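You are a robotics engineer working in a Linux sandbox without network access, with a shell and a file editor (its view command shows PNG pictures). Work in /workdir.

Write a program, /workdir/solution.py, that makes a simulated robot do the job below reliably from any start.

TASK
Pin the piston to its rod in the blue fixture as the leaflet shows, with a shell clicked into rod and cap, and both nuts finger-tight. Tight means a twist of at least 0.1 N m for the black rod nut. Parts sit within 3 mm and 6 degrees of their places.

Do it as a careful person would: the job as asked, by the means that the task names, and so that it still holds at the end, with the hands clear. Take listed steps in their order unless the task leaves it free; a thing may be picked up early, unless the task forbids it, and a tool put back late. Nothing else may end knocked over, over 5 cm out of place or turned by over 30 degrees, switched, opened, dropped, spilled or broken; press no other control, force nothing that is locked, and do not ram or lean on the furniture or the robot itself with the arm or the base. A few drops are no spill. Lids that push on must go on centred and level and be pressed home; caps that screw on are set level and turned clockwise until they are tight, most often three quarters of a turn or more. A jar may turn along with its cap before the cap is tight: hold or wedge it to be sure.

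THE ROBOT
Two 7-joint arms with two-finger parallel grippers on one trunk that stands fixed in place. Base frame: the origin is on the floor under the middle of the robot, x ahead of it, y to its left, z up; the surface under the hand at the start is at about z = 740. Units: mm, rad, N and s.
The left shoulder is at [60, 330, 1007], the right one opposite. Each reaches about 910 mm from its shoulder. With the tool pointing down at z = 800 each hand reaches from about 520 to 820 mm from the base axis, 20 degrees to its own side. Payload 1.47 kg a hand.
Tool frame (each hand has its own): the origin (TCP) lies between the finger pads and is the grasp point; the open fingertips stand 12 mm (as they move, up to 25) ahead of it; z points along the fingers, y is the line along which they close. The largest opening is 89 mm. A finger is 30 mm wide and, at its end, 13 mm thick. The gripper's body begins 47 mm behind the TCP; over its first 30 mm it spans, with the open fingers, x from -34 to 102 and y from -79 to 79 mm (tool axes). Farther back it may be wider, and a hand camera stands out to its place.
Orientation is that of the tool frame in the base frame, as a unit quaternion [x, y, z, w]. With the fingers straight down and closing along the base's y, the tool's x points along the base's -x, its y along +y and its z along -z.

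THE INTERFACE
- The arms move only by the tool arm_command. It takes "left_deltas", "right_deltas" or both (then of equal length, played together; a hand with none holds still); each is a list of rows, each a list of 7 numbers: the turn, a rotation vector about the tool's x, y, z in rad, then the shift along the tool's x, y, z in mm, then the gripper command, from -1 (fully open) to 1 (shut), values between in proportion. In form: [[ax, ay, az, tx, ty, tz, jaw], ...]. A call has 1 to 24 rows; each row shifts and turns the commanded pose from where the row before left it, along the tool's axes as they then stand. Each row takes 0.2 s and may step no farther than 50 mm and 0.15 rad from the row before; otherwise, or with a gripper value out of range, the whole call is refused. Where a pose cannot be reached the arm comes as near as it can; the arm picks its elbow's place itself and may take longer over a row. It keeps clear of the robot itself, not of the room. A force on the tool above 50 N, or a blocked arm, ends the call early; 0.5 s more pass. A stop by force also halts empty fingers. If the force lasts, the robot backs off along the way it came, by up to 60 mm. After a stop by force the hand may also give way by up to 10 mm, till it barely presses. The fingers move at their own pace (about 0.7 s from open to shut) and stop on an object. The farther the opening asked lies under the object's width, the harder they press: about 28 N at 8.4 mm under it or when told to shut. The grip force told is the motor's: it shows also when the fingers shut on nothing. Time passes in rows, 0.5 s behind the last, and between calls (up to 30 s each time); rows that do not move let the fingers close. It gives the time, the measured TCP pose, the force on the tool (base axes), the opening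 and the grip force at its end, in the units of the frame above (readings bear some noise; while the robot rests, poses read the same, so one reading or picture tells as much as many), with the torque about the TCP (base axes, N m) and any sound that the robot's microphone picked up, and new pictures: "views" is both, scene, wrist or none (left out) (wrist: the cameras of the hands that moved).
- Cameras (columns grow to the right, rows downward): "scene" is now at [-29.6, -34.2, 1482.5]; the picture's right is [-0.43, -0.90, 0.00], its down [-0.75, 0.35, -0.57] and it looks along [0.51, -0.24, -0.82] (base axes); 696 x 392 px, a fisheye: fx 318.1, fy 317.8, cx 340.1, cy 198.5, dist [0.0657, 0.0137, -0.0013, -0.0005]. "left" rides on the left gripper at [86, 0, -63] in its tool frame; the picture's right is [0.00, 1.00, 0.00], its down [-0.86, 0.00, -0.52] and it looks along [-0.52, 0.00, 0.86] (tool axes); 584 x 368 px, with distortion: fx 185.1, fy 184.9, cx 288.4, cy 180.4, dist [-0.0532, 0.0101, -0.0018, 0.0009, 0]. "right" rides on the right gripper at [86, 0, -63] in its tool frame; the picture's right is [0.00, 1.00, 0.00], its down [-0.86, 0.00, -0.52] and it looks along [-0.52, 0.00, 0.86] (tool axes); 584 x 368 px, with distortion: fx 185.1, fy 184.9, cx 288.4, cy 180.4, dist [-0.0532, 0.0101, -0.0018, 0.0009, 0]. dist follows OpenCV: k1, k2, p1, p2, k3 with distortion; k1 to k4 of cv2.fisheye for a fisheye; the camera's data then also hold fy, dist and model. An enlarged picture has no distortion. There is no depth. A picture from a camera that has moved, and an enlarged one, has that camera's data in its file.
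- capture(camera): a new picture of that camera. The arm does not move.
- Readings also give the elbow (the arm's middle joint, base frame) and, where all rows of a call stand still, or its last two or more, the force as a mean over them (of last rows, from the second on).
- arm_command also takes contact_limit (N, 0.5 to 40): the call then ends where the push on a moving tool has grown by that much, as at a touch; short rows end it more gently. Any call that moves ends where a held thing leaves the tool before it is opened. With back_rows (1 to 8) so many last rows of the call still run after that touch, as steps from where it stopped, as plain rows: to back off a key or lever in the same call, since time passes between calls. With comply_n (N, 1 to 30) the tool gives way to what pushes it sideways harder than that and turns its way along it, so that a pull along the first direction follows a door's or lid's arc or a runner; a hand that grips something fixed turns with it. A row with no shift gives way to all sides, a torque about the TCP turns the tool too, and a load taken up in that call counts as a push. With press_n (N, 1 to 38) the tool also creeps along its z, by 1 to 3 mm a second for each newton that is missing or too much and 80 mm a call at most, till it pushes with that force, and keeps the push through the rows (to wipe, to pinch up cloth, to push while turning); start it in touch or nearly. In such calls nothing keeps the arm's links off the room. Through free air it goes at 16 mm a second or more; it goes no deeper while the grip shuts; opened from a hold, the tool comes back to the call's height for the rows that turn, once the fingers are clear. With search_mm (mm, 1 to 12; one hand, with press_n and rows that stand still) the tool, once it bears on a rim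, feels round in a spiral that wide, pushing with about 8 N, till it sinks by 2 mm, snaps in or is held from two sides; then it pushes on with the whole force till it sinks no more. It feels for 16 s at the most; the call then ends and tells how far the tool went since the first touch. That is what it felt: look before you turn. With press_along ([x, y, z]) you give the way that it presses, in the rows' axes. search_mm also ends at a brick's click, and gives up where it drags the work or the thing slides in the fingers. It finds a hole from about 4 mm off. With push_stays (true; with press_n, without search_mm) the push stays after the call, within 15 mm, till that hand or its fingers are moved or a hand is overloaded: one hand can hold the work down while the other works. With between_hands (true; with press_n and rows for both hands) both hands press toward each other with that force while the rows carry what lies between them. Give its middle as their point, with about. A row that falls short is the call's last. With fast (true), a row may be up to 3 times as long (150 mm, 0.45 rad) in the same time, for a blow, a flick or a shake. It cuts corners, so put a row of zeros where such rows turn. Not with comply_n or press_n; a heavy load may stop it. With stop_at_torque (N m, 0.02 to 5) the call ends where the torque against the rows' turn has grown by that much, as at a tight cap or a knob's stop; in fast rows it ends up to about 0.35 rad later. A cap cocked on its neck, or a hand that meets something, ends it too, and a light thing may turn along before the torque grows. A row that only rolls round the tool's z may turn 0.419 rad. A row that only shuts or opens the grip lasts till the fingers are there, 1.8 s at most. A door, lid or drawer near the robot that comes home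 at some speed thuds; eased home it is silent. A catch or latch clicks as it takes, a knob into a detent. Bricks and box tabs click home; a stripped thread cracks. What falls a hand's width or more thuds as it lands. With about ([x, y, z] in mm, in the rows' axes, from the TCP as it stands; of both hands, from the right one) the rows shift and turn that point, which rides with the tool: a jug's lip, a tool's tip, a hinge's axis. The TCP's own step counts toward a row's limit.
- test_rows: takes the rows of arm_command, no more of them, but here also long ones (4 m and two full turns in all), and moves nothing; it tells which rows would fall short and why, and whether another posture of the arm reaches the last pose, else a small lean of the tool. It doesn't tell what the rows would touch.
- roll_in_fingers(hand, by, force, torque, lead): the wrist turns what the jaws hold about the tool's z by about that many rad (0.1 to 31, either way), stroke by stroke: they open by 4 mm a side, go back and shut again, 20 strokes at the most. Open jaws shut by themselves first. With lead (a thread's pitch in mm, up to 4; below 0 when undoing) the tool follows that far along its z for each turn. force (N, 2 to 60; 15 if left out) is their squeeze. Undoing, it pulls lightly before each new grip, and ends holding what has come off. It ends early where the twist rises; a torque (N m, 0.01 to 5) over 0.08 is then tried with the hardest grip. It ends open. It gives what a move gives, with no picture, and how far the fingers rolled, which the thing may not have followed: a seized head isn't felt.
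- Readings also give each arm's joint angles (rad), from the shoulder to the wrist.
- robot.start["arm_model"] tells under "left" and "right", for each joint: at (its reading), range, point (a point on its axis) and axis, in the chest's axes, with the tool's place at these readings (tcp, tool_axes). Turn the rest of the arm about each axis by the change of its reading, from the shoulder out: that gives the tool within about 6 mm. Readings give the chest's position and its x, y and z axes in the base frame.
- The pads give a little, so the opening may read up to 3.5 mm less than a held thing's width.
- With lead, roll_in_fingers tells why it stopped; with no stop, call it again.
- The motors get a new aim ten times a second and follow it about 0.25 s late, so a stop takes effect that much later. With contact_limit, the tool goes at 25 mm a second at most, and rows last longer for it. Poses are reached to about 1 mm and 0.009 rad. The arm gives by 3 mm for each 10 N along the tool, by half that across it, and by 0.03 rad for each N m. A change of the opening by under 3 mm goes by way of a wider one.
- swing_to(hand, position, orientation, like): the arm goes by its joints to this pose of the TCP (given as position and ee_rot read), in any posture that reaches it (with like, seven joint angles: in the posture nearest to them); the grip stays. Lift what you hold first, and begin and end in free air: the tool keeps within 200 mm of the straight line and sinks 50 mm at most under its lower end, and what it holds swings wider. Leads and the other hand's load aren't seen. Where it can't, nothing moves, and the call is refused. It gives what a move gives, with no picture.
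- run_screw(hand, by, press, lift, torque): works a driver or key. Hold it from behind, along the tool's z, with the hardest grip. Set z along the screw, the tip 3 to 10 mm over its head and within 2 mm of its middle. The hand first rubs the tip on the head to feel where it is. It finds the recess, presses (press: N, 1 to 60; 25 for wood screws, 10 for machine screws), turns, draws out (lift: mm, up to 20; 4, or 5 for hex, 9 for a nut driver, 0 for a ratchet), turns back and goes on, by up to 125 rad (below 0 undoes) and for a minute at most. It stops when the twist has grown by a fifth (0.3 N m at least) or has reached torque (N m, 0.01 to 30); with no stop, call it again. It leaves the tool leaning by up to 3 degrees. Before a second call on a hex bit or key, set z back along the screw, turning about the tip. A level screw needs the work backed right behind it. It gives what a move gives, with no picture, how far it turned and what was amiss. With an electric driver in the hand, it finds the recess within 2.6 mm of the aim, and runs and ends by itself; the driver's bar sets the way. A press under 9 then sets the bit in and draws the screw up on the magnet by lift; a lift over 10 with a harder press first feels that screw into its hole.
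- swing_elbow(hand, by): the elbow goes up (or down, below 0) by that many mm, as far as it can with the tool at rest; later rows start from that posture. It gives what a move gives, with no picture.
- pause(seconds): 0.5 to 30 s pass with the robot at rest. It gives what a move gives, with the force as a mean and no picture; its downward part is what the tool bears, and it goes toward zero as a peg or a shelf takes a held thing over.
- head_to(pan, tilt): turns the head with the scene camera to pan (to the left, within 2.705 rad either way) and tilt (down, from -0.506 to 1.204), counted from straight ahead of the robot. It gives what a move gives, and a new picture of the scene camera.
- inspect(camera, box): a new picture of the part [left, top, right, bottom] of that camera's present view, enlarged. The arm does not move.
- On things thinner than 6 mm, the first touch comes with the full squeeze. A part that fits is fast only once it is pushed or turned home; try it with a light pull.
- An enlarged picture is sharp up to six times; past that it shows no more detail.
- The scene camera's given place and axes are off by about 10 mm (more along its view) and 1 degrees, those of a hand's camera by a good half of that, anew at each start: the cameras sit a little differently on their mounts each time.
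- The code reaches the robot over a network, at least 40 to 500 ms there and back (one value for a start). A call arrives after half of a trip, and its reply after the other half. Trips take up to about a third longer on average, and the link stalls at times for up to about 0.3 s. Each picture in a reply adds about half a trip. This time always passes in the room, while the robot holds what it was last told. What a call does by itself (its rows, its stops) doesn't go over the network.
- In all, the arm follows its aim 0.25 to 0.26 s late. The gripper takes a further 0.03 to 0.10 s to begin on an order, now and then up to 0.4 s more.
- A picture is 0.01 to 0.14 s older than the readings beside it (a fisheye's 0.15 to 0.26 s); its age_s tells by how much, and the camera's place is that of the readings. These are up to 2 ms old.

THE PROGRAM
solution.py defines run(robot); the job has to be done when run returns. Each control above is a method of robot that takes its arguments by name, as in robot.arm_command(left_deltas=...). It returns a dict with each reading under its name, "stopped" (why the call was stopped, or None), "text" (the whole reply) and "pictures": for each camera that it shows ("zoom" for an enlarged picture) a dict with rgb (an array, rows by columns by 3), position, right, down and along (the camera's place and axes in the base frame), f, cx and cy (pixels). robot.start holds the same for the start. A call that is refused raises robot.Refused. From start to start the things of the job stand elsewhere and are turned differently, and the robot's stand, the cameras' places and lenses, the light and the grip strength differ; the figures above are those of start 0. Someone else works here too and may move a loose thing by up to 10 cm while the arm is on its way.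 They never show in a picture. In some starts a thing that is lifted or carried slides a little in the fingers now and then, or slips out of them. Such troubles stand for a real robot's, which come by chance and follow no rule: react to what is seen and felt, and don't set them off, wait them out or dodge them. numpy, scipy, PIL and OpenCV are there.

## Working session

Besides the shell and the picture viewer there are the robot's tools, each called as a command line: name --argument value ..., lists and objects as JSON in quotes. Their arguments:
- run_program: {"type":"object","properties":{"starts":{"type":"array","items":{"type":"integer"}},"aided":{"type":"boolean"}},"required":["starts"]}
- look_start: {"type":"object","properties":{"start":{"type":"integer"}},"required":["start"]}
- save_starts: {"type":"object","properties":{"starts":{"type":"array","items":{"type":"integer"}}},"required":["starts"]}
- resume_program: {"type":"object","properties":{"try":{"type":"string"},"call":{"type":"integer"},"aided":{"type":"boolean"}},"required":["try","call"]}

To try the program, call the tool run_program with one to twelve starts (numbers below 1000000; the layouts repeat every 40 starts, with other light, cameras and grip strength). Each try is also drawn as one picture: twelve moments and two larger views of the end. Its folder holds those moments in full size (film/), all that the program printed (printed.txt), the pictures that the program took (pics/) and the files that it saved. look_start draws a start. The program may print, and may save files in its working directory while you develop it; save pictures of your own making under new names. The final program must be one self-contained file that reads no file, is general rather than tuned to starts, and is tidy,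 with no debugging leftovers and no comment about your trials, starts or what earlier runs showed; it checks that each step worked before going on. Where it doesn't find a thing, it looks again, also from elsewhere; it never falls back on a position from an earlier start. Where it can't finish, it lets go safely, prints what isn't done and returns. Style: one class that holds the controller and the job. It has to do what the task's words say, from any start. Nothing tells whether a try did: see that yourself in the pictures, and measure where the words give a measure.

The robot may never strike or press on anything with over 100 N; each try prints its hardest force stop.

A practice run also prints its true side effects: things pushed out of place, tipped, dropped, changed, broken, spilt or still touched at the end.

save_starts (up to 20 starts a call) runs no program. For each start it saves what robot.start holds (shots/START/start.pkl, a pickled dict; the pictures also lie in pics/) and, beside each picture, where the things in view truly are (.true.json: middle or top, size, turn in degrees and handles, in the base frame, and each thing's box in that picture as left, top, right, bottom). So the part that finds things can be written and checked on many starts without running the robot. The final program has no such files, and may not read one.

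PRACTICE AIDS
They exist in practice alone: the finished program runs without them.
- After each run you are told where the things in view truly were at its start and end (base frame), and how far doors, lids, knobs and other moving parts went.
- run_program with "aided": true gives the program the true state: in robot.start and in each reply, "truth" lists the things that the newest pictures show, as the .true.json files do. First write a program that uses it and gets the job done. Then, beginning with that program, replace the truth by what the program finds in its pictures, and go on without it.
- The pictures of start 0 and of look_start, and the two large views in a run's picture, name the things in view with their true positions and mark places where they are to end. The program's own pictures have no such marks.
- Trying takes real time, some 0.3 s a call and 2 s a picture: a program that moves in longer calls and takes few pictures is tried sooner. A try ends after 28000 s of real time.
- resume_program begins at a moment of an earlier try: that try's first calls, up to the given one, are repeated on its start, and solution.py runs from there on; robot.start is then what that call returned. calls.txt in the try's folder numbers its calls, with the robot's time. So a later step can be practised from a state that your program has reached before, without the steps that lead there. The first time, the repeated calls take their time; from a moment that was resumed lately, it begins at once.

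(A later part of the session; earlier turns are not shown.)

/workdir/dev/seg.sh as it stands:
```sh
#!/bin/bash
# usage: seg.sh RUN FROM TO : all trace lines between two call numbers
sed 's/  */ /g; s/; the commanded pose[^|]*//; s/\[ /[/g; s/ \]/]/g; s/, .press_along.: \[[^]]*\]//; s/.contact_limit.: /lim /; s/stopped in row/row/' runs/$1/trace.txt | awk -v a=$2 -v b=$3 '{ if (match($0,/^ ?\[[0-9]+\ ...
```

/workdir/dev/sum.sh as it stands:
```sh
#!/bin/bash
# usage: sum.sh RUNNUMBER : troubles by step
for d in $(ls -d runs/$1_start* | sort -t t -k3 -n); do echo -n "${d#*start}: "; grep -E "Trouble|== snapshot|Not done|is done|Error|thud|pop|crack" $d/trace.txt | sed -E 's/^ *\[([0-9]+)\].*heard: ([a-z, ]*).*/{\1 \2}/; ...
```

run_program --starts '[7,8,9,15,16,24,23,26,27,28,29,31]' --aided true

```text
start 7: the program ran to its end; ended at 1376 s after 769 calls; force stops 0; side effects: none; picture: runs/027_start7/film.png
truly, at the start (base frame, mm): piston middle [412.0, -385.0, 765.0], turned 167.0 degrees; connecting rod middle [624.0, -89.0, 750.0], turned -69.0 degrees; piston pin middle [510.0, -372.0, 767.0], turned -90.0 degrees; rod cap middle [514.0, -240.0, 754.0], turned 127.0 degrees; bearing shell middle [433.0, -32.0, 750.0], turned -92.0 degrees; bearing shell middle [429.0, -207.0, 750.0], turned -114.0 degrees; black rod nut middle [447.0, -130.0, 745.0], turned 94.0 degrees; black rod nut middle [565.0, -343.0, 745.0], turned -159.0 degrees; air line plug middle [400.0, 28.0, 746.0], turned 90.0 degrees; air line plug middle [440.0, 28.0, 746.0], turned 90.0 degrees; air line plug middle [480.0, 28.0, 746.0], turned 90.0 degrees
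truly, at the end (base frame, mm): piston middle [650.0, -272.0, 769.0], turned -90.0 degrees; connecting rod middle [650.0, -272.0, 847.0], turned -91.0 degrees; piston pin middle [650.0, -272.0, 772.0], turned 89.0 degrees; rod cap middle [649.0, -273.0, 908.0], turned 89.0 degrees; bearing shell middle [649.0, -273.0, 904.0], turned 89.0 degrees; bearing shell middle [650.0, -272.0, 883.0], turned 89.0 degrees; black rod nut middle [650.0, -240.0, 926.0], turned 68.0 degrees; black rod nut middle [649.0, -304.0, 926.0], turned -53.0 degrees; piston and rod leaflet middle [877.0, -256.0, 953.0], turned -90.0 degrees; valve bridge middle [515.0, 530.0, 748.0], turned -86.0 degrees; valve bridge middle [515.0, 580.0, 748.0], turned -94.0 degrees; air line plug middle [520.0, 28.0, 746.0], turned 90.0 degrees; air line plug middle [480.0, 28.0, 746.0], turned 90.0 degrees; air line plug middle [560.0, 28.0, 746.0], turned 90.0 degrees; air line plug middle [440.0, 28.0, 746.0], turned 90.0 degrees

start 8: the program ran to its end; ended at 1047 s after 517 calls; force stops 0; side effects: none; picture: runs/027_start8/film.png
truly, at the start (base frame, mm): piston middle [469.0, -302.0, 765.0], turned -167.0 degrees; connecting rod middle [615.0, -126.0, 750.0], turned -70.0 degrees; piston pin middle [460.0, -422.0, 767.0], turned -90.0 degrees; rod cap middle [513.0, -227.0, 754.0], turned 3.0 degrees; bearing shell middle [358.0, -118.0, 750.0], turned -119.0 degrees; bearing shell middle [386.0, -229.0, 750.0], turned -90.0 degrees; black rod nut middle [475.0, -491.0, 745.0], turned -99.0 degrees; black rod nut middle [451.0, -124.0, 745.0], turned 23.0 degrees; air line plug middle [470.0, -22.0, 746.0], turned 90.0 degrees; air line plug middle [430.0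, -22.0, 746.0], turned 90.0 degrees; air line plug middle [510.0, -22.0, 746.0], turned 90.0 degrees; air line plug middle [390.0, -22.0, 746.0], turned 90.0 degrees; air line plug middle [350.0, -22.0, 746.0], turned 90.0 degrees; air line chart middle [827.0, 147.0, 953.0], turned -90.0 degrees
truly, at the end (base frame, mm): piston middle [600.0, -322.0, 769.0], turned -90.0 degrees; connecting rod middle [600.0, -322.0, 847.0], turned -91.0 degrees; piston pin middle [601.0, -322.0, 771.0], turned 90.0 degrees; rod cap middle [600.0, -322.0, 908.0], turned -91.0 degrees; bearing shell middle [600.0, -322.0, 904.0], turned 89.0 degrees; bearing shell middle [600.0, -322.0, 883.0], turned -91.0 degrees; black rod nut middle [600.0, -290.0, 926.0], turned -110.0 degrees; black rod nut middle [599.0, -354.0, 926.0], turned 10.0 degrees; valve bridge middle [465.0, 480.0, 748.0], turned -86.0 degrees; valve bridge middle [465.0, 530.0, 748.0], turned -94.0 degrees; piston and rod leaflet middle [833.0, -316.0, 953.0], turned -90.0 degrees; black valve spring middle [435.0, 612.0, 761.0], turned 60.0 degrees; air line plug middle [470.0, -22.0, 746.0], turned 90.0 degrees; rocker shaft middle [615.0, 460.0, 753.0], turned -90.0 degrees; air line plug middle [430.0, -22.0, 746.0], turned 90.0 degrees; air line plug middle [510.0, -22.0, 746.0], turned 90.0 degrees

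start 9: the program ran to its end; ended at 1020 s after 532 calls; force stops 0; side effects: none; picture: runs/027_start9/film.png
truly, at the start (base frame, mm): piston middle [528.0, -307.0, 765.0], turned 115.0 degrees; connecting rod middle [680.0, -186.0, 750.0], turned -83.0 degrees; piston pin middle [510.0, -421.0, 767.0], turned -90.0 degrees; rod cap middle [418.0, -428.0, 754.0], turned 121.0 degrees; bearing shell middle [435.0, -95.0, 750.0], turned -83.0 degrees; bearing shell middle [407.0, -231.0, 750.0], turned -95.0 degrees; black rod nut middle [496.0, -115.0, 745.0], turned -52.0 degrees; black rod nut middle [604.0, -83.0, 745.0], turned -164.0 degrees; air line plug middle [400.0, -22.0, 746.0], turned 90.0 degrees; air line plug middle [440.0, -22.0, 746.0], turned 90.0 degrees; air line plug middle [480.0, -22.0, 746.0], turned 90.0 degrees; air line plug middle [520.0, -22.0, 746.0], turned 90.0 degrees; air line plug middle [560.0, -22.0, 746.0], turned 90.0 degrees
truly, at the end (base frame, mm): piston middle [650.0, -322.0, 769.0], turned 90.0 degrees; connecting rod middle [650.0, -322.0, 847.0], turned -91.0 degrees; piston pin middle [651.0, -322.0, 771.0], turned 90.0 degrees; rod cap middle [651.0, -322.0, 908.0], turned 89.0 degrees; bearing shell middle [650.0, -322.0, 883.0], turned -91.0 degrees; bearing shell middle [651.0, -322.0, 904.0], turned -91.0 degrees; black rod nut middle [650.0, -354.0, 926.0], turned -112.0 degrees; black rod nut middle [651.0, -290.0, 926.0], turned -173.0 degrees; valve bridge middle [515.0, 480.0, 748.0], turned -86.0 degrees; piston and rod leaflet middle [871.0, -310.0, 953.0], turned -91.0 degrees; valve bridge middle [515.0, 530.0, 748.0], turned -94.0 degrees; black valve spring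 middle [485.0, 612.0, 761.0], turned 60.0 degrees; air line plug middle [520.0, -22.0, 746.0], turned 90.0 degrees; air line plug middle [480.0, -22.0, 746.0], turned 90.0 degrees; air line plug middle [560.0, -22.0, 746.0], turned 90.0 degrees; air line plug middle [440.0, -22.0, 746.0], turned 90.0 degrees

start 15: the program ran to its end; ended at 1057 s after 557 calls; force stops 0; side effects: none; picture: runs/027_start15/film.png
truly, at the start (base frame, mm): piston middle [511.0, -373.0, 765.0], turned 116.0 degrees; connecting rod middle [599.0, -224.0, 750.0], turned -119.0 degrees; piston pin middle [510.0, -472.0, 767.0], turned -90.0 degrees; rod cap middle [431.0, -501.0, 754.0], turned -58.0 degrees; bearing shell middle [468.0, -194.0, 750.0], turned -87.0 degrees; bearing shell middle [411.0, -321.0, 750.0], turned -114.0 degrees; black rod nut middle [405.0, -267.0, 745.0], turned -7.0 degrees; black rod nut middle [591.0, -537.0, 745.0], turned 8.0 degrees; air line plug middle [400.0, -72.0, 746.0], turned 90.0 degrees; air line plug middle [440.0, -72.0, 746.0], turned 90.0 degrees; air line plug middle [480.0, -72.0, 746.0], turned 90.0 degrees
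truly, at the end (base frame, mm): piston middle [650.0, -372.0, 769.0], turned 90.0 degrees; connecting rod middle [650.0, -372.0, 847.0], turned -91.0 degrees; piston pin middle [651.0, -372.0, 771.0], turned -91.0 degrees; rod cap middle [650.0, -371.0, 908.0], turned -91.0 degrees; bearing shell middle [650.0, -372.0, 883.0], turned -91.0 degrees; bearing shell middle [650.0, -371.0, 904.0], turned -91.0 degrees; black rod nut middle [649.0, -404.0, 926.0], turned -53.0 degrees; black rod nut middle [651.0, -340.0, 926.0], turned -53.0 degrees; valve bridge middle [515.0, 430.0, 748.0], turned -86.0 degrees; valve bridge middle [515.0, 480.0, 748.0], turned -94.0 degrees; piston and rod leaflet middle [876.0, -353.0, 953.0], turned -89.0 degrees; black valve spring middle [485.0, 562.0, 761.0], turned 60.0 degrees; black valve spring middle [485.0, 619.0, 761.0], turned 10.0 degrees; air line plug middle [520.0, -72.0, 746.0], turned 90.0 degrees; air line plug middle [480.0, -72.0, 746.0], turned 90.0 degrees; air line plug middle [560.0, -72.0, 746.0], turned 90.0 degrees

start 16: the program ran to its end; ended at 514 s after 345 calls; force stops 0; side effects: none; picture: runs/027_start16/film.png
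truly, at the start (base frame, mm): piston middle [315.0, -410.0, 765.0], turned -108.0 degrees; connecting rod middle [520.0, -93.0, 750.0], turned -69.0 degrees; piston pin middle [410.0, -371.0, 767.0], turned -90.0 degrees; rod cap middle [411.0, -258.0, 754.0], turned -124.0 degrees; bearing shell middle [378.0, -69.0, 750.0], turned -101.0 degrees; bearing shell middle [298.0, -306.0, 750.0], turned -118.0 degrees; black rod nut middle [488.0, -413.0, 745.0], turned 66.0 degrees; black rod nut middle [316.0, -191.0, 745.0], turned 128.0 degrees; air line plug middle [380.0, 28.0, 746.0], turned 90.0 degrees; air line plug middle [420.0, 28.0, 746.0], turned 90.0 degrees; air line plug middle [340.0, 28.0, 746.0], turned 90.0 degrees; air line plug middle [460.0, 28.0, 746.0], turned 90.0 degrees; air line plug middle [300.0, 28.0, 746.0], turned 90.0 degrees
truly, at the end (base frame, mm): piston middle [550.0, -271.0, 769.0], turned -89.0 degrees; connecting rod middle [579.0, -183.0, 771.0], turned -135.0 degrees; piston pin middle [410.0, -371.0, 767.0], turned -90.0 degrees; rod cap middle [411.0, -258.0, 754.0], turned -124.0 degrees; bearing shell middle [378.0, -69.0, 750.0], turned -101.0 degrees; bearing shell middle [298.0, -306.0, 750.0], turned -118.0 degrees; black rod nut middle [488.0, -413.0, 745.0], turned 66.0 degrees; black rod nut middle [316.0, -191.0, 745.0], turned 128.0 degrees; valve bridge middle [415.0, 530.0, 748.0], turned -86.0 degrees; piston and rod leaflet middle [774.0, -245.0, 953.0], turned -92.0 degrees; valve bridge middle [415.0, 580.0, 748.0], turned -94.0 degrees; rocker shaft middle [565.0, 510.0, 753.0], turned -90.0 degrees; air line plug middle [420.0, 28.0, 746.0], turned 90.0 degrees; air line plug middle [380.0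, 28.0, 746.0], turned 90.0 degrees; air line plug middle [460.0, 28.0, 746.0], turned 90.0 degrees; black valve spring middle [385.0, 662.0, 761.0], turned 60.0 degrees
gave up seat_rod1

start 24: the program ran to its end; ended at 1155 s after 644 calls; force stops 0; side effects: none; picture: runs/027_start24/film.png
truly, at the start (base frame, mm): piston middle [325.0, -389.0, 765.0], turned 175.0 degrees; connecting rod middle [496.0, -76.0, 750.0], turned -94.0 degrees; piston pin middle [410.0, -371.0, 767.0], turned -90.0 degrees; rod cap middle [370.0, -201.0, 754.0], turned -125.0 degrees; bearing shell middle [317.0, -51.0, 750.0], turned -106.0 degrees; bearing shell middle [422.0, -319.0, 750.0], turned -61.0 degrees; black rod nut middle [451.0, -212.0, 745.0], turned -110.0 degrees; black rod nut middle [625.0, -136.0, 745.0], turned -72.0 degrees; air line plug middle [380.0, 28.0, 746.0], turned 90.0 degrees; air line plug middle [420.0, 28.0, 746.0], turned 90.0 degrees; air line plug middle [340.0, 28.0, 746.0], turned 90.0 degrees; air line plug middle [460.0, 28.0, 746.0], turned 90.0 degrees; air line plug middle [300.0, 28.0, 746.0], turned 90.0 degrees
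truly, at the end (base frame, mm): piston middle [550.0, -272.0, 769.0], turned 90.0 degrees; connecting rod middle [550.0, -272.0, 847.0], turned -91.0 degrees; piston pin middle [548.0, -272.0, 771.0], turned 89.0 degrees; rod cap middle [551.0, -272.0, 908.0], turned -91.0 degrees; bearing shell middle [551.0, -272.0, 904.0], turned -91.0 degrees; bearing shell middle [550.0, -272.0, 883.0], turned -91.0 degrees; black rod nut middle [551.0, -240.0, 926.0], turned -173.0 degrees; black rod nut middle [550.0, -304.0, 926.0], turned 68.0 degrees; valve bridge middle [415.0, 530.0, 748.0], turned -86.0 degrees; piston and rod leaflet middle [775.0, -246.0, 953.0], turned -88.0 degrees; valve bridge middle [415.0, 580.0, 748.0], turned -94.0 degrees; rocker shaft middle [565.0, 510.0, 753.0], turned -90.0 degrees; air line plug middle [420.0, 28.0, 746.0], turned 90.0 degrees; air line plug middle [380.0, 28.0, 746.0], turned 90.0 degrees; air line plug middle [460.0, 28.0, 746.0], turned 90.0 degrees; black valve spring middle [385.0, 662.0, 761.0], turned 60.0 degrees

start 23: the program ran to its end; ended at 1196 s after 548 calls; force stops 0; side effects: none; picture: runs/027_start23/film.png
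truly, at the start (base frame, mm): piston middle [445.0, -485.0, 765.0], turned -92.0 degrees; connecting rod middle [648.0, -169.0, 750.0], turned -88.0 degrees; piston pin middle [510.0, -422.0, 767.0], turned -90.0 degrees; rod cap middle [498.0, -221.0, 754.0], turned 111.0 degrees; bearing shell middle [397.0, -92.0, 750.0], turned -96.0 degrees; bearing shell middle [445.0, -273.0, 750.0], turned -85.0 degrees; black rod nut middle [413.0, -152.0, 745.0], turned -150.0 degrees; black rod nut middle [386.0, -417.0, 745.0], turned -157.0 degrees; air line plug middle [400.0, -22.0, 746.0], turned 90.0 degrees; air line plug middle [440.0, -22.0, 746.0], turned 90.0 degrees; air line plug middle [480.0, -22.0, 746.0], turned 90.0 degrees; air line plug middle [520.0, -22.0, 746.0], turned 90.0 degrees; air line plug middle [560.0, -22.0, 746.0], turned 90.0 degrees
truly, at the end (base frame, mm): piston middle [650.0, -322.0, 769.0], turned -90.0 degrees; connecting rod middle [650.0, -322.0, 847.0], turned -91.0 degrees; piston pin middle [649.0, -322.0, 771.0], turned 90.0 degrees; rod cap middle [650.0, -321.0, 908.0], turned 89.0 degrees; bearing shell middle [650.0, -321.0, 904.0], turned -90.0 degrees; bearing shell middle [650.0, -322.0, 883.0], turned -90.0 degrees; black rod nut middle [651.0, -290.0, 926.0], turned -173.0 degrees; black rod nut middle [649.0, -354.0, 926.0], turned -170.0 degrees; valve bridge middle [515.0, 480.0, 748.0], turned -86.0 degrees; piston and rod leaflet middle [877.0, -306.0, 953.0], turned -90.0 degrees; valve bridge middle [515.0, 530.0, 748.0], turned -94.0 degrees; black valve spring middle [485.0, 612.0, 761.0], turned 60.0 degrees; air line plug middle [520.0, -22.0, 746.0], turned 90.0 degrees; air line plug middle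 [480.0, -22.0, 746.0], turned 90.0 degrees; air line plug middle [560.0, -22.0, 746.0], turned 90.0 degrees; air line plug middle [440.0, -22.0, 746.0], turned 90.0 degrees

start 26: the program ran to its end; ended at 1361 s after 625 calls; force stops 0; side effects: none; picture: runs/027_start26/film.png
truly, at the start (base frame, mm): piston middle [487.0, -266.0, 765.0], turned 160.0 degrees; connecting rod middle [652.0, -72.0, 750.0], turned -76.0 degrees; piston pin middle [510.0, -372.0, 767.0], turned -90.0 degrees; rod cap middle [450.0, -52.0, 754.0], turned -84.0 degrees; bearing shell middle [492.0, -62.0, 750.0], turned -90.0 degrees; bearing shell middle [435.0, -163.0, 750.0], turned -120.0 degrees; black rod nut middle [521.0, -111.0, 745.0], turned 46.0 degrees; black rod nut middle [564.0, -401.0, 745.0], turned -115.0 degrees; air line plug middle [480.0, 28.0, 746.0], turned 90.0 degrees; air line plug middle [440.0, 28.0, 746.0], turned 90.0 degrees; air line plug middle [520.0, 28.0, 746.0], turned 90.0 degrees; air line plug middle [400.0, 28.0, 746.0], turned 90.0 degrees; air line plug middle [560.0, 28.0, 746.0], turned 90.0 degrees
truly, at the end (base frame, mm): piston middle [650.0, -272.0, 769.0], turned -90.0 degrees; connecting rod middle [650.0, -272.0, 847.0], turned -91.0 degrees; piston pin middle [651.0, -272.0, 772.0], turned 90.0 degrees; rod cap middle [650.0, -272.0, 908.0], turned 89.0 degrees; bearing shell middle [650.0, -272.0, 904.0], turned 88.0 degrees; bearing shell middle [650.0, -272.0, 883.0], turned -91.0 degrees; black rod nut middle [650.0, -240.0, 926.0], turned 6.0 degrees; black rod nut middle [649.0, -304.0, 926.0], turned -113.0 degrees; piston and rod leaflet middle [877.0, -256.0, 953.0], turned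 -90.0 degrees; valve bridge middle [515.0, 530.0, 748.0], turned -86.0 degrees; valve bridge middle [515.0, 580.0, 748.0], turned -94.0 degrees; air line plug middle [520.0, 28.0, 746.0], turned 90.0 degrees; air line plug middle [480.0, 28.0, 746.0], turned 90.0 degrees; air line plug middle [560.0, 28.0, 746.0], turned 90.0 degrees; air line plug middle [440.0, 28.0, 746.0], turned 90.0 degrees

start 27: the program ran to its end; ended at 1227 s after 654 calls; force stops 0; side effects: none; picture: runs/027_start27/film.png
truly, at the start (base frame, mm): piston middle [521.0, -247.0, 765.0], turned -96.0 degrees; connecting rod middle [581.0, -80.0, 750.0], turned -109.0 degrees; piston pin middle [510.0, -371.0, 767.0], turned -90.0 degrees; rod cap middle [715.0, -413.0, 754.0], turned -24.0 degrees; bearing shell middle [421.0, -65.0, 750.0], turned -95.0 degrees; bearing shell middle [381.0, -135.0, 750.0], turned -101.0 degrees; black rod nut middle [441.0, -381.0, 745.0], turned -74.0 degrees; black rod nut middle [543.0, -448.0, 745.0], turned 17.0 degrees; air line plug middle [400.0, 28.0, 746.0], turned 90.0 degrees; air line plug middle [440.0, 28.0, 746.0], turned 90.0 degrees; air line plug middle [480.0, 28.0, 746.0], turned 90.0 degrees; air line plug middle [520.0, 28.0, 746.0], turned 90.0 degrees; air line plug middle [560.0, 28.0, 746.0], turned 90.0 degrees
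truly, at the end (base frame, mm): piston middle [650.0, -272.0, 769.0], turned -90.0 degrees; connecting rod middle [650.0, -273.0, 847.0], turned -91.0 degrees; piston pin middle [651.0, -272.0, 772.0], turned 90.0 degrees; rod cap middle [650.0, -273.0, 908.0], turned 89.0 degrees; bearing shell middle [650.0, -273.0, 904.0], turned 89.0 degrees; bearing shell middle [650.0, -273.0, 883.0], turned -91.0 degrees; black rod nut middle [650.0, -305.0, 926.0], turned -52.0 degrees; black rod nut middle [651.0, -241.0, 926.0], turned -51.0 degrees; valve bridge middle [515.0, 530.0, 748.0], turned -86.0 degrees; piston and rod leaflet middle [887.0, -248.0, 953.0], turned -90.0 degrees; valve bridge middle [515.0, 580.0, 748.0], turned -94.0 degrees; air line plug middle [520.0, 28.0, 746.0], turned 90.0 degrees; air line plug middle [480.0, 28.0, 746.0], turned 90.0 degrees; air line plug middle [560.0, 28.0, 746.0], turned 90.0 degrees; air line plug middle [440.0, 28.0, 746.0], turned 90.0 degrees

start 28: the program ran to its end; ended at 290 s after 220 calls; force stops 0; side effects: none; picture: runs/027_start28/film.png
truly, at the start (base frame, mm): piston middle [539.0, -215.0, 765.0], turned 146.0 degrees; connecting rod middle [671.0, -83.0, 750.0], turned -107.0 degrees; piston pin middle [510.0, -372.0, 767.0], turned -90.0 degrees; rod cap middle [417.0, -333.0, 754.0], turned -16.0 degrees; bearing shell middle [538.0, -42.0, 750.0], turned -94.0 degrees; bearing shell middle [410.0, -153.0, 750.0], turned -116.0 degrees; black rod nut middle [539.0, -94.0, 745.0], turned 59.0 degrees; black rod nut middle [584.0, -439.0, 745.0], turned 100.0 degrees; air line plug middle [400.0, 28.0, 746.0], turned 90.0 degrees; air line plug middle [440.0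, 28.0, 746.0], turned 90.0 degrees; air line plug middle [480.0, 28.0, 746.0], turned 90.0 degrees; air line plug middle [520.0, 28.0, 746.0], turned 90.0 degrees; air line plug middle [560.0, 28.0, 746.0], turned 90.0 degrees
truly, at the end (base frame, mm): piston middle [650.0, -271.0, 769.0], turned -90.0 degrees; connecting rod middle [651.0, -272.0, 847.0], turned -90.0 degrees; piston pin middle [437.0, -419.0, 749.0], turned 69.0 degrees; rod cap middle [417.0, -333.0, 754.0], turned -16.0 degrees; bearing shell middle [538.0, -42.0, 750.0], turned -94.0 degrees; bearing shell middle [410.0, -153.0, 750.0], turned -116.0 degrees; black rod nut middle [539.0, -94.0, 745.0], turned 59.0 degrees; black rod nut middle [584.0, -439.0, 745.0], turned 100.0 degrees; piston and rod leaflet middle [875.0, -259.0, 953.0], turned -90.0 degrees; valve bridge middle [515.0, 530.0, 748.0], turned -86.0 degrees; valve bridge middle [515.0, 580.0, 748.0], turned -94.0 degrees; air line plug middle [520.0, 28.0, 746.0], turned 90.0 degrees; air line plug middle [480.0, 28.0, 746.0], turned 90.0 degrees; air line plug middle [560.0, 28.0, 746.0], turned 90.0 degrees; air line plug middle [440.0, 28.0, 746.0], turned 90.0 degrees
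gave up seat_pin2

start 29: the program ran to its end; ended at 287 s after 218 calls; force stops 0; side effects: none; picture: runs/027_start29/film.png
truly, at the start (base frame, mm): piston middle [521.0, -329.0, 765.0], turned -174.0 degrees; connecting rod middle [663.0, -202.0, 750.0], turned -110.0 degrees; piston pin middle [510.0, -422.0, 767.0], turned -90.0 degrees; rod cap middle [492.0, -144.0, 754.0], turned 30.0 degrees; bearing shell middle [412.0, -114.0, 750.0], turned -83.0 degrees; bearing shell middle [403.0, -199.0, 750.0], turned -77.0 degrees; black rod nut middle [466.0, -215.0, 745.0], turned -59.0 degrees; black rod nut middle [626.0, -462.0, 745.0], turned -65.0 degrees; air line plug middle [400.0, -22.0, 746.0], turned 90.0 degrees; air line plug middle [440.0, -22.0, 746.0], turned 90.0 degrees; air line plug middle [480.0, -22.0, 746.0], turned 90.0 degrees; air line plug middle [520.0, -22.0, 746.0], turned 90.0 degrees; air line plug middle [560.0, -22.0, 746.0], turned 90.0 degrees
truly, at the end (base frame, mm): piston middle [650.0, -322.0, 769.0], turned -90.0 degrees; connecting rod middle [650.0, -321.0, 847.0], turned -90.0 degrees; piston pin middle [601.0, -496.0, 749.0], turned -112.0 degrees; rod cap middle [492.0, -144.0, 754.0], turned 30.0 degrees; bearing shell middle [412.0, -114.0, 750.0], turned -83.0 degrees; bearing shell middle [403.0, -199.0, 750.0], turned -77.0 degrees; black rod nut middle [466.0, -215.0, 745.0], turned -59.0 degrees; black rod nut middle [626.0, -462.0, 745.0], turned -65.0 degrees; valve bridge middle [515.0, 480.0, 748.0], turned -86.0 degrees; piston and rod leaflet middle [875.0, -309.0, 953.0], turned -91.0 degrees; valve bridge middle [515.0, 530.0, 748.0], turned -94.0 degrees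; black valve spring middle [485.0, 612.0, 761.0], turned 60.0 degrees; air line plug middle [520.0, -22.0, 746.0], turned 90.0 degrees; air line plug middle [480.0, -22.0, 746.0], turned 90.0 degrees; air line plug middle [560.0, -22.0, 746.0], turned 90.0 degrees; air line plug middle [440.0, -22.0, 746.0], turned 90.0 degrees
gave up seat_pin2

start 31: the program ran to its end; ended at 1111 s after 544 calls; force stops 0; side effects: none; picture: runs/027_start31/film.png
truly, at the start (base frame, mm): piston middle [483.0, -196.0, 765.0], turned -176.0 degrees; connecting rod middle [657.0, -209.0, 750.0], turned -91.0 degrees; piston pin middle [510.0, -422.0, 767.0], turned -90.0 degrees; rod cap middle [667.0, -108.0, 754.0], turned 156.0 degrees; bearing shell middle [524.0, -273.0, 750.0], turned -65.0 degrees; bearing shell middle [428.0, -119.0, 750.0], turned -120.0 degrees; black rod nut middle [567.0, -459.0, 745.0], turned -87.0 degrees; black rod nut middle [377.0, -129.0, 745.0], turned -65.0 degrees; air line plug middle [480.0, -22.0, 746.0], turned 90.0 degrees; air line plug middle [440.0, -22.0, 746.0], turned 90.0 degrees; air line plug middle [520.0, -22.0, 746.0], turned 90.0 degrees; air line plug middle [400.0, -22.0, 746.0], turned 90.0 degrees; air line plug middle [560.0, -22.0, 746.0], turned 90.0 degrees
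truly, at the end (base frame, mm): piston middle [650.0, -322.0, 769.0], turned 90.0 degrees; connecting rod middle [650.0, -323.0, 847.0], turned -91.0 degrees; piston pin middle [650.0, -323.0, 772.0], turned 90.0 degrees; rod cap middle [650.0, -323.0, 908.0], turned -91.0 degrees; bearing shell middle [650.0, -323.0, 883.0], turned -90.0 degrees; bearing shell middle [650.0, -323.0, 904.0], turned -91.0 degrees; black rod nut middle [649.0, -355.0, 926.0], turned -169.0 degrees; black rod nut middle [650.0, -291.0, 926.0], turned -113.0 degrees; valve bridge middle [515.0, 480.0, 748.0], turned -86.0 degrees; piston and rod leaflet middle [876.0, -291.0, 953.0], turned -89.0 degrees; valve bridge middle [515.0, 530.0, 748.0], turned -94.0 degrees; black valve spring middle [485.0, 612.0, 761.0], turned 60.0 degrees; air line plug middle [520.0, -22.0, 746.0], turned 90.0 degrees; air line plug middle [480.0, -22.0, 746.0], turned 90.0 degrees; air line plug middle [560.0, -22.0, 746.0], turned 90.0 degrees; air line plug middle [440.0, -22.0, 746.0], turned 90.0 degrees
```

```bash
cd /workdir && bash dev/sum.sh 027 | cut -c1-1200; grep -l "leant" runs/027_*/trace.txt; grep -c REFUSED runs/027_*/trace.txt | tr '\n' ' '
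```

```text
7:  |piston {71 thud } cap has slipped. @71 |rod |pin pin has slipped. @216 |push_pin |rod {335 thud } shell has slipped. @335 {359 thud } shell has slipped. @359 |cap shell has slid in the fingers. @455 |cap cap lies badly in the hand. @574 |nut |nut |nut The job is done. 
8:  |piston |rod |pin |push_pin |rod fingers missed the shell. @235 |cap |cap |nut |nut |nut The job is done. 
9:  |piston |rod |pin |push_pin |rod |cap |cap |nut |nut |nut The job is done. 
15:  |piston piston does not show in the hand. @70 |rod |pin |push_pin |rod |cap |cap |nut fingers missed the nut. @460 |nut |nut The job is done. 
16:  |piston |rod a swing went astray (None). @191 arm does not reach its aim. @237 {282 thud } rod has slipped. @282 rod is not to be seen. @315 rod is not to be seen. @341 NOT DONE 
23:  |piston piston has slipped. @84 |rod |pin |push_pin |rod |cap |cap |nut |nut |nut The job is done. 
24:  |piston |rod |pin |push_pin |rod |cap |cap |nut |nut |nut The job is done. 
26:  |piston |rod |pin |push_pin |rod rod is not where it should be. @297 |cap |cap |nut |nut |nut The job is done. 
27:  |piston |rod |pin |push_pin |rod |cap |cap |nut |nut |nut The job is done. 
28:  |piston |rod |pin {189 thud } pin has slipped. @189 no grip was found for the pin. @201 no grip was found for the pin. @207 no grip was found for the pin. @213 no grip was found for the pin. @219 NOT DONE 
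29:  |piston |rod |pin {189 thud} pin has slipped. @189 no grip was found for the pin. @199 no grip was found for the pin. @205 no grip was found for the pin. @211 no grip was found for the pin. @217 NOT DONE 
31:  |piston piston is not where it should be. @50 |rod rod has slipped. @128 |pin |push_pin |rod |cap |cap |nut |nut |nut The job is done. 
runs/027_start15/trace.txt:0 runs/027_start16/trace.txt:3 runs/027_start23/trace.txt:0 runs/027_start24/trace.txt:2 runs/027_start26/trace.txt:0 runs/027_start27/trace.txt:0 runs/027_start28/trace.txt:0 runs/027_start29/trace.txt:0 runs/027_start31/trace.txt:0 runs/027_start7/trace.txt:0 runs/027_start8/trace.txt:0 runs/027_start9/trace.txt:0 
```

```bash
cd /workdir && W=260 bash dev/seg.sh 027_start28 172 202; echo; W=260 bash dev/seg.sh 027_start29 178 200
```

```text
 [172] t238 swing n0 at [-87.02 -44.75 205.22] F[0.2 0.5 -0.5] M[-0.01 -0.01 0.01] gap 28.3 dq 0.02 q [0.09 0.26 -0.17 1.77 0.26 1.3 -0.15] 
 [173] t239 swing n0 at [-86.47 -70.05 153.52] F[0. 0.1 -0.2] M[-0.02 0. -0.02] gap 28.3 dq 0.01 q [0.3 0.44 -0.45 1.69 0.29 1.36 -0.23] 
 [174] t240 swing n0 at [-84.71 -94.35 127.52] F[-0.2 0. 0.8] M[0.05 -0.03 -0.01] gap 28.3 dq 0.00 q [0.51 0.63 -0.73 1.6 0.34 1.42 -0.31] 
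 [175] t241 arm_c n1 at [-81.52 -99.56 109.32] F[0.5 -0.4 0.4] M[-0.01 0.05 0.] gap 28.3 
>> see pin share 0.98 n311 change [1.27 -0.44 -0.16 0. -0.01 0.] at [-139.29 -100.12 27.43 0.35 0.05 179.93] [([-141.2, -100.6, 27.9], -90.0, 90)]
 [177] t242 arm_c n2 at [-89.03 -100.08 87.81] F[0.1 -0.7 0.1] M[0. -0.03 0.01] gap 28.3 
 [178] t243 arm_c n1 at [-88.83 -100.08 84.61] F[0.1 0.2 0.5] M[-0.02 0. 0.] gap 28.3 
 [179] t245 arm_c n1 at [-89.43 -100.68 80.41] F[0.5 0.4 -0.2] M[0. -0.02 0.] gap 28.3 
 glide err [0.95 -0.52 -0.96 -0.07 -0.17 0.05]
 [180] t247 arm_c n7 {lim 5} at [-101.83 -100.36 51.21] F[-0.8 -0.3 -0.9] M[0.01 -0.04 -0.04] gap 28.3 
 [181] t248 arm_c n2 {lim 5} at [-102.73 -100.35 50.41] F[0. 0.2 0.] M[-0.03 0. -0.01] gap 28.3 
 [182] t249 arm_c n1 at [-102.73 -100.35 50.51] F[-0.1 -0.3 0.] M[0. -0.01 -0.01] gap 16.8 
 [183] t250 arm_c n3 at [-102.43 -101.16 89.71] F[-0.5 0.3 -1.3] M[0. -0.04 -0.02] gap 16.7 
>> hand pin share 1.00 n235 change [-0.22 0.36 0.41 0.34 0.22 1.27] at [-139.19 -100.76 66.11 -0.18 0.35 178.67] [([-141.2, -100.6, 66.9], -92.0, 90)]
 [185] t256 arm_c n1 at [-104.73 -98.69 98.9] F[0. 0.3 -0.1] M[0. -0.07 0.03] gap 16.7 
 [186] t257 swing n0 at [-114.07 -121.07 137.2] F[0. -1.4 -0.5] M[0.08 0.01 -0.05] gap 16.7 dq 0.00 q [0.7 0.49 -0.83 1.83 0.08 1.24 -0.28] 
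 [187] t258 swing n0 at [-118.3 -135.86 172.1] F[-0.2 -0.1 -1.] M[0.03 -0.05 -0.01] gap 16.7 dq 0.01 q [0.86 0.37 -0.92 1.94 -0.2 1.17 -0.23] 
 [188] t259 swing n0 at [-114.9 -140.47 198.7] F[0. 0.9 -0.8] M[-0.02 0.01 -0.02] gap 16.7 dq 0.06 q [1. 0.24 -0.97 2.04 -0.48 1.1 -0.18] 
 [189] t260 swing n0 at [-108.49 -133.58 210.6] F[-0.1 0.3 0.] M[-0.04 -0.02 0.02] gap 0.0 dq 0.05 q [1.16 0.12 -1.07 2.15 -0.72 1.02 -0.15] heard: thud | stopped : the held thing left the tool
Trouble: the pin has slipped.
== snapshot trouble189 call 189
 [190] t261 arm_c n1 at [-108.49 -133.58 210.5] F[0. 0.1 -1.1] M[0.02 0.03 0.01] gap 0.0 
 [191] t263 swing n0 at [-112.85 -110.17 206.3] F[0.7 0.2 -0.9] M[-0.02 0.03 -0.02] gap 0.0 dq 0.04 q [0.91 0.06 -0.81 2.12 -0.56 1.03 -0.12] 
 [192] t264 swing n0 at [-115.8 -84.87 225.5] F[-0.1 -0.7 -0.6] M[0. 0.01 0.] gap 0.0 dq 0.32 q [0.9 -0.02 -0.81 2.1 -0.42 1.05 -0.08] 
 [193] t265 swing n0 at [-117.95 -58.97 260.3] F[0. 0.7 0.] M[0.01 -0.01 -0.01] gap 0.0 dq 0.13 q [0.42 -0.1 -0.32 2.08 -0.28 1.07 -0.04] 
 [194] t266 swing n0 at [-121.91 -33.06 299.4] F[-0.4 0.4 0.5] M[-0.04 0. 0.] gap 0.0 dq 0.08 q [0.1 -0.17 0.01 2.06 -0.13 1.09 -0.01] 
 [195] t268 swing n0 at [-126.25 -2.75 332.5] F[-0.3 -0.7 0.] M[-0.02 0.01 -0.01] gap 0.0 dq 0.03 q [-0.24 -0.24 0.35 2.04 0.02 1.09 0.02] 
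 [196] t269 swing n0 at [-130.09 30.55 347.5] F[0. -0.5 -0.3] M[0.01 -0.01 -0.01] gap 0.0 dq 0.04 q [-0.52 -0.31 0.63 2.02 0.17 1.11 0.06] 
 [197] t270 arm_c n1 at [-129.59 30.15 347.8] F[0.2 0.1 0.] M[0.01 -0.01 -0.01] gap 88.4 
>> survey cap[-233. -62. 14.] pin[-214. -148. 9.] shell[-112. 229. 11.] shell[-239. 118. 11.] nut[-66. -167. 5.] nut[-111. 178. 5.]
>> plan pin None 0.4s
>> plan pin None 0.4s
Trouble: no grip was found for the pin.
== snapshot trouble201 call 201
 [202] t275 arm_c n3 at [-129.98 29.1 348.88] F[0.5 -0.2 -0.9] M[0.01 -0.01 -0.01] gap 88.8 

 [178] t246 arm_c n1 at [-90.09 -100.44 81.57] F[-0.4 -0.8 0.1] M[0. 0.02 -0.01] gap 28.7 
 glide err [0.2 -0.31 0.29 0.13 -0.01 0.05]
 [179] t248 arm_c n7 {lim 5} at [-101.39 -100.13 50.47] F[0.3 -0.4 -0.6] M[0. -0.01 0.] gap 28.7 
 [180] t248 arm_c n2 {lim 5} at [-102.79 -100.53 48.87] F[-0.4 -0.5 0.6] M[0. 0. -0.01] gap 28.7 
 [181] t250 arm_c n1 at [-102.79 -100.53 48.97] F[0.1 0.3 0.5] M[0.03 0.02 0.02] gap 17.0 
 [182] t251 arm_c n3 at [-102.49 -100.73 88.77] F[0.8 -0.1 -1.6] M[-0.06 -0.04 -0.01] gap 17.0 
>> hand pin share 1.00 n252 change [0.04 0.05 0.19 0.32 -0.06 1.13] at [-139.04 -100.25 67.1 0.7 0.67 178.91] [([-141.2, -100.7, 68.2], -91.0, 90)]
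 [184] t256 arm_c n1 at [-102.79 -94.53 96.45] F[-0.7 -0.6 -0.7] M[0.04 -0.01 -0.01] gap 17.0 
 [185] t257 swing n0 at [-119.31 -120.41 122.45] F[0.6 0.1 -0.7] M[0.01 -0.03 0.] gap 17.0 dq 0.05 q [0.46 0.46 -0.69 1.84 0.05 1.2 -0.11] 
 [186] t258 swing n0 at [-127.13 -134.81 148.75] F[-0.6 0.6 -0.8] M[0. -0.04 0.] gap 17.0 dq 0.02 q [0.44 0.29 -0.6 1.98 -0.23 1.09 0.19] 
 [187] t259 swing n0 at [-126.63 -135.41 175.55] F[-0.2 0.5 -0.7] M[0. -0.04 0.01] gap 17.0 dq 0.06 q [0.5 0.11 -0.59 2.13 -0.51 0.96 0.47] 
 [188] t260 swing n0 at [-121.91 -118.21 202.35] F[0.1 -0.5 -0.2] M[0. 0. 0.01] gap 17.0 dq 0.10 q [0.54 -0.06 -0.57 2.27 -0.79 0.87 0.77] 
 [189] t261 swing n0 at [-118.21 -118.92 186.55] F[0. -0.3 0.5] M[0.01 0. 0.] gap 0.1 dq 0.02 q [0.54 -0.03 -0.55 2.33 -1.03 0.82 0.93] heard: thud
Trouble: the pin has slipped.
== snapshot trouble189 call 189
 [190] t262 arm_c n1 at [-118.01 -118.72 186.75] F[0.7 -0.6 -0.3] M[0. 0.01 -0.01] gap 0.1 row 1 : the held thing left the tool
 [191] t264 swing n0 at [-115.88 -97.02 218.55] F[-0.6 -0.5 -0.6] M[0. 0.02 0.02] gap 0.1 dq 0.12 q [0.56 -0.09 -0.53 2.26 -0.79 0.89 0.73] 
 [192] t265 swing n0 at [-117.75 -64.72 255.95] F[-0.1 0.4 0.2] M[0. -0.03 -0.03] gap 0.1 dq 0.01 q [0.3 -0.14 -0.26 2.19 -0.53 0.96 0.52] 
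 [193] t266 swing n0 at [-121.51 -22.01 298.46] F[0.1 0.2 0.5] M[0.03 -0.02 0.] gap 0.1 dq 0.05 q [0.26 -0.2 -0.18 2.12 -0.29 1.03 0.32] 
 [194] t267 swing n0 at [-130.15 30.29 347.46] F[-0.3 -0.6 0.2] M[0. 0. 0.06] gap 0.1 dq 0.04 q [0.14 -0.27 -0.04 2.06 -0.04 1.09 0.12] 
 [195] t268 arm_c n1 at [-129.75 30.39 347.86] F[0.2 -0.5 0.1] M[-0.02 -0.01 -0.01] gap 88.8 
>> survey cap[-158. 178. 14.] pin[-48. -175. 9.] shell[-247. 122. 11.] shell[-238. 207. 11.] nut[-24. -141. 5.] nut[-183. 106. 5.]
>> plan pin None 0.3s
>> plan pin None 0.3s
Trouble: no grip was found for the pin.
== snapshot trouble199 call 199
 [200] t274 arm_c n3 at [-130.55 29.72 349.03] F[-0.3 0.4 -0.6] M[0.04 0. 0.02] gap 88.8 
```

```bash
cd /workdir && for s in 7 23 31 16; do echo "== $s"; grep -E "^>> plan|^>> hand|Trouble|^>> survey" runs/027_start$s/trace.txt | grep -B3 -A1 -E "Trouble" | sed 's/  */ /g' | cut -c1-190; done
```

```text
== 7
>> survey piston[-238. -114. 25.] rod[-26. 183. 10.] cap[-136. 31. 14.] pin[-140. -100. 28.] shell[-220. 64. 11.] shell[-217. 239. 11.] nut[-203. 142. 5.] nut[-85. -72. 5.]
>> plan cap cost 0.8 t10a-143D -> t10a-150D 1.1s
>> hand cap share 0.97 n411 change [ 0.89 0.21 -0.66 0.42 0.16 -0.19] at [-134.52 30.9 68.47 0.25 -0.14 36.63] [([-134.1, 32.0, 55.7], 127.0, 0)]
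Trouble: the cap has slipped.
>> survey piston[-238. -114. 25.] rod[-26. 183. 10.] cap[ -19. -133. 14.] pin[-140. -100. 28.] shell[-220. 64. 11.] shell[-217. 239. 11.] nut[-203. 142. 5.] nut[-85. -72. 5.]
--
>> survey cap[ -19. -133. 14.] pin[-140. -100. 28.] shell[-220. 64. 11.] shell[-217. 239. 11.] nut[-203. 142. 5.] nut[-85. -72. 5.]
>> plan pin cost 4.8 end t20a-180D -> t20a0D 0.9s
>> hand pin share 0.99 n249 change [0.34 0.37 0.22 0.01 0.21 0.23] at [-137.86 -100.32 66.66 -0.18 0.09 179.31] [([-138.4, -99.0, 66.7], -91.0, 90)]
Trouble: the pin has slipped.
>> survey cap[ -19. -133. 14.] pin[-56. -23. 9.] shell[-220. 65. 11.] shell[-217. 239. 11.] nut[-203. 142. 5.] nut[-85. -72. 5.]
--
>> survey cap[ -19. -133. 14.] shell[-220. 65. 11.] shell[-217. 239. 11.] nut[-203. 142. 5.] nut[-85. -72. 5.]
>> plan shell cost 1.5 edges t0a65U -> t1a90U 0.5s
>> hand shell share 1.00 n228 change [ 0.49 -0.17 -0.25 0.11 0.36 0.17] at [-220.14 63.9 61.76 0.46 -0.06 -24.19] [([-215.8, 240.2, 10.7], -92.0, 0), ([-220.1, 64.2, 51.7], -114.0, 0)]
Trouble: the shell has slipped.
>> survey cap[ -19. -133. 14.] shell[-110. 29. 11.] shell[-217. 239. 11.] nut[-203. 142. 5.] nut[-85. -72. 5.]
>> plan shell cost 4.7 edges t0a77U -> t1a90U 0.2s
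>> hand shell share 1.00 n196 change [-0.06 -0.07 0.46 0.07 0.3 0.06] at [-110.35 28.2 61.33 0.34 0.07 -12.92] [([-215.8, 240.2, 10.7], -92.0, 0), ([-110.1, 28.0, 51.7], -103.0, 0)]
Trouble: the shell has slipped.
>> survey cap[ -19. -133. 14.] shell[-106. 83. 11.](TURNED) shell[-217. 239. 11.] nut[-203. 142. 5.] nut[-85. -72. 5.]
--
>> survey cap[ -18. -133. 14.] shell[-217. 239. 11.] nut[-203. 142. 5.] nut[-85. -72. 5.]
>> plan shell cost 8.3 edges t0a87U -> t0a119U 0.3s
>> hand shell share 1.00 n211 change [ 2.49 0.04 7.57 -0.1 -5.21 -0.25] at [-214.93 241.03 54.11 -5.12 0.25 -1.72] [([-214.8, 239.2, 43.7], -92.0, 6), ([0.8, 0.8, 143.7], 90.0, 0)]
Trouble: the shell has slid in the fingers.
>> hand shell share 1.00 n212 change [ 0.22 -0.01 0.11 0.13 0.01 0.04] at [-215.02 240.96 53.82 -5.19 0.22 -1.7 ] [([-214.8, 239.2, 42.7], -92.0, 6), ([0.8, 0.8, 143.7], 90.0, 0)]
--
>> plan cap cost 10.2 t60a-120U -> LAY[-192. 22.18 10. -90.66 52.45 90.66] 3.9s
>> hand cap share 0.54 n566 change [-2.03 -5.91 -3.89 -0.13 4.16 0.68] at [-178.08 10.34 69.3 -2.82 3.75 59.66] [([-186.2, 9.1, 14.7], 150.0, 0)]
>> hand cap share 0.55 n626 change [-0.6 0.05 1. 0. 0.05 -0.2 ] at [-186.23 9.23 29.09 -7.3 12.23 59.76] [([-186.2, 9.1, 14.7], 150.0, 0)]
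Trouble: the cap lies badly in the hand.
>> survey cap[-187. 9. 14.] nut[-203. 142. 5.] nut[-85. -72. 5.]
== 23
>> hand piston share 0.82 n543 change [-0.23 0. -0.08 0.04 0.07 -0.06] at [ -35.23 -140.38 39.76 0.15 0.48 149.99] [([-34.5, -140.2, 65.8], -120.0, 1)]
>> survey piston[ -33. -141. 25.] rod[ -2. 153. 10.] cap[-152. 101. 14.] pin[-141. -100. 28.] shell[-205. 48. 11.] shell[-252. 230. 11.] nut[-237. 169. 5.] nut[-264. -96. 5.]
>> plan piston cost 4.2 skirts t40a-31U -> t40a0U 0.5s
Trouble: the piston has slipped.
>> survey piston[ -33. -138. 25.] rod[ -2. 153. 10.] cap[-152. 101. 14.] pin[-141. -100. 28.] shell[-205. 48. 11.] shell[-252. 230. 11.] nut[-238. 169. 5.] nut[-265. -95. 5.]
== 31
>> survey piston[-168. 126. 25.] rod[ 6. 112. 10.] cap[ 17. 213. 14.] pin[-140. -100. 28.] shell[-126. 49. 11.] shell[-222. 202. 11.] nut[-273. 192. 5.] nut[ -83. -138. 5.]
>> survey piston[-168. 126. 25.] rod[ 6. 112. 10.] cap[ 17. 213. 14.] pin[-141. -100. 28.] shell[-126. 49. 11.] shell[-222. 202. 11.] nut[-273. 192. 5.] nut[ -83. -138. 5.]
>> plan piston cost 3.8 skirts t50a-86U -> t50a0U 1.1s
Trouble: the piston is not where it should be.
>> survey piston[-258. 96. 25.] rod[ 6. 112. 10.] cap[ 17. 213. 14.] pin[-141. -100. 28.] shell[-127. 49. 11.] shell[-222. 202. 11.] nut[-273. 192. 5.] nut[ -83. -137. 5.]
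--
>> survey rod[ 6. 113. 10.] cap[ 17. 213. 14.] pin[-141. -100. 28.] shell[-126. 49. 11.] shell[-222. 202. 11.] nut[-273. 192. 5.] nut[ -83. -137. 5.]
>> plan rod cost 11.3 t30a-1U -> LAY[-230.03 -52.32 9.65 69.31 69.27 -69.31] 3.0s
>> hand rod share 0.92 n437 change [ 0.12 -0.94 -0.55 -0.05 -0.02 -0.01] at [ 53.99 112.26 50.47 1.36 90.2 -0.89] [([6.6, 113.0, 52.0], -91.0, 90)]
Trouble: the rod has slipped.
>> survey rod[-13. 117. 10.] cap[ 17. 213. 14.] pin[-141. -100. 28.] shell[-126. 49. 11.] shell[-222. 202. 11.] nut[-273. 192. 5.] nut[ -83. -138. 5.]
== 16
>> survey rod[-30. 178. 10.] cap[-139. 14. 14.] pin[-140. -100. 28.] shell[-172. 202. 11.] shell[-252. -35. 11.] nut[-234. 81. 5.] nut[ -62. -142. 5.]
>> plan rod cost 7.7 ends t15a-159U -> t75a-0D 0.7s
>> hand rod share 0.97 n360 change [-0.07 -0.11 -0.04 0.03 -0.5 -0.29] at [ 14.95 194.37 49.23 -115.29 -21.45 -116.3 ] [([-28.2, 176.8, 50.8], -69.0, 90)]
Trouble: a swing went astray (None).
>> hand rod share 0.96 n349 change [ 0.33 -0.03 -0.12 -0.11 -0.17 -0.13] at [-50.25 31.45 245.38 0.22 -0.52 0.42] [([-50.1, 30.8, 199.8], -90.0, 0)]
--
>> survey rod[-22. 174. 10.] cap[-139. 14. 14.] pin[-140. -100. 28.] shell[-172. 202. 11.] shell[-252. -35. 11.] nut[-234. 80. 5.] nut[ -62. -142. 5.]
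>> plan rod cost 9.6 ends t15a150U -> t75a-0D 0.7s
>> hand rod share 0.97 n355 change [-0.05 0.01 -0.79 0.05 -0.32 0.02] at [ 18.84 149.31 51.54 23.73 87.09 -23.99] [([-21.2, 172.8, 52.8], -120.0, 90)]
Trouble: the arm does not reach its aim.
>> hand rod share 0.96 n354 change [ 0.69 -0.14 -0.15 -0. 0.21 -0. ] at [-50.6 15.06 223.67 0.12 -0.01 -0.03] [([-50.1, 14.8, 177.8], -90.0, 0)]
--
>> survey rod[-23. 175. 10.] cap[-140. 14. 14.] pin[-141. -100. 28.] shell[-172. 202. 11.] shell[-252. -35. 11.] nut[-234. 80. 5.] nut[ -62. -142. 5.]
>> plan rod cost 12.6 ends t15a150U -> t75a-0D 0.7s
>> hand rod share 0.97 n362 change [-0.41 -0.43 -0.42 0.06 -0.26 0. ] at [ 16.9 150.38 49.35 23.08 87.48 -23.68] [([-23.2, 173.8, 50.8], -120.0, 90)]
Trouble: the rod has slipped.
>> survey rod MISSING cap[-139. 14. 14.] pin[-140. -100. 28.] shell[-172. 202. 11.] shell[-252. -35. 11.] nut[-234. 80. 5.] nut[ -62. -142. 5.]
Trouble: the rod is not to be seen.
>> survey rod MISSING cap[-140. 14. 14.] pin[-141. -100. 28.] shell[-172. 202. 11.] shell[-252. -35. 11.] nut[-234. 80. 5.] nut[ -62. -142. 5.]
Trouble: the rod is not to be seen.
```

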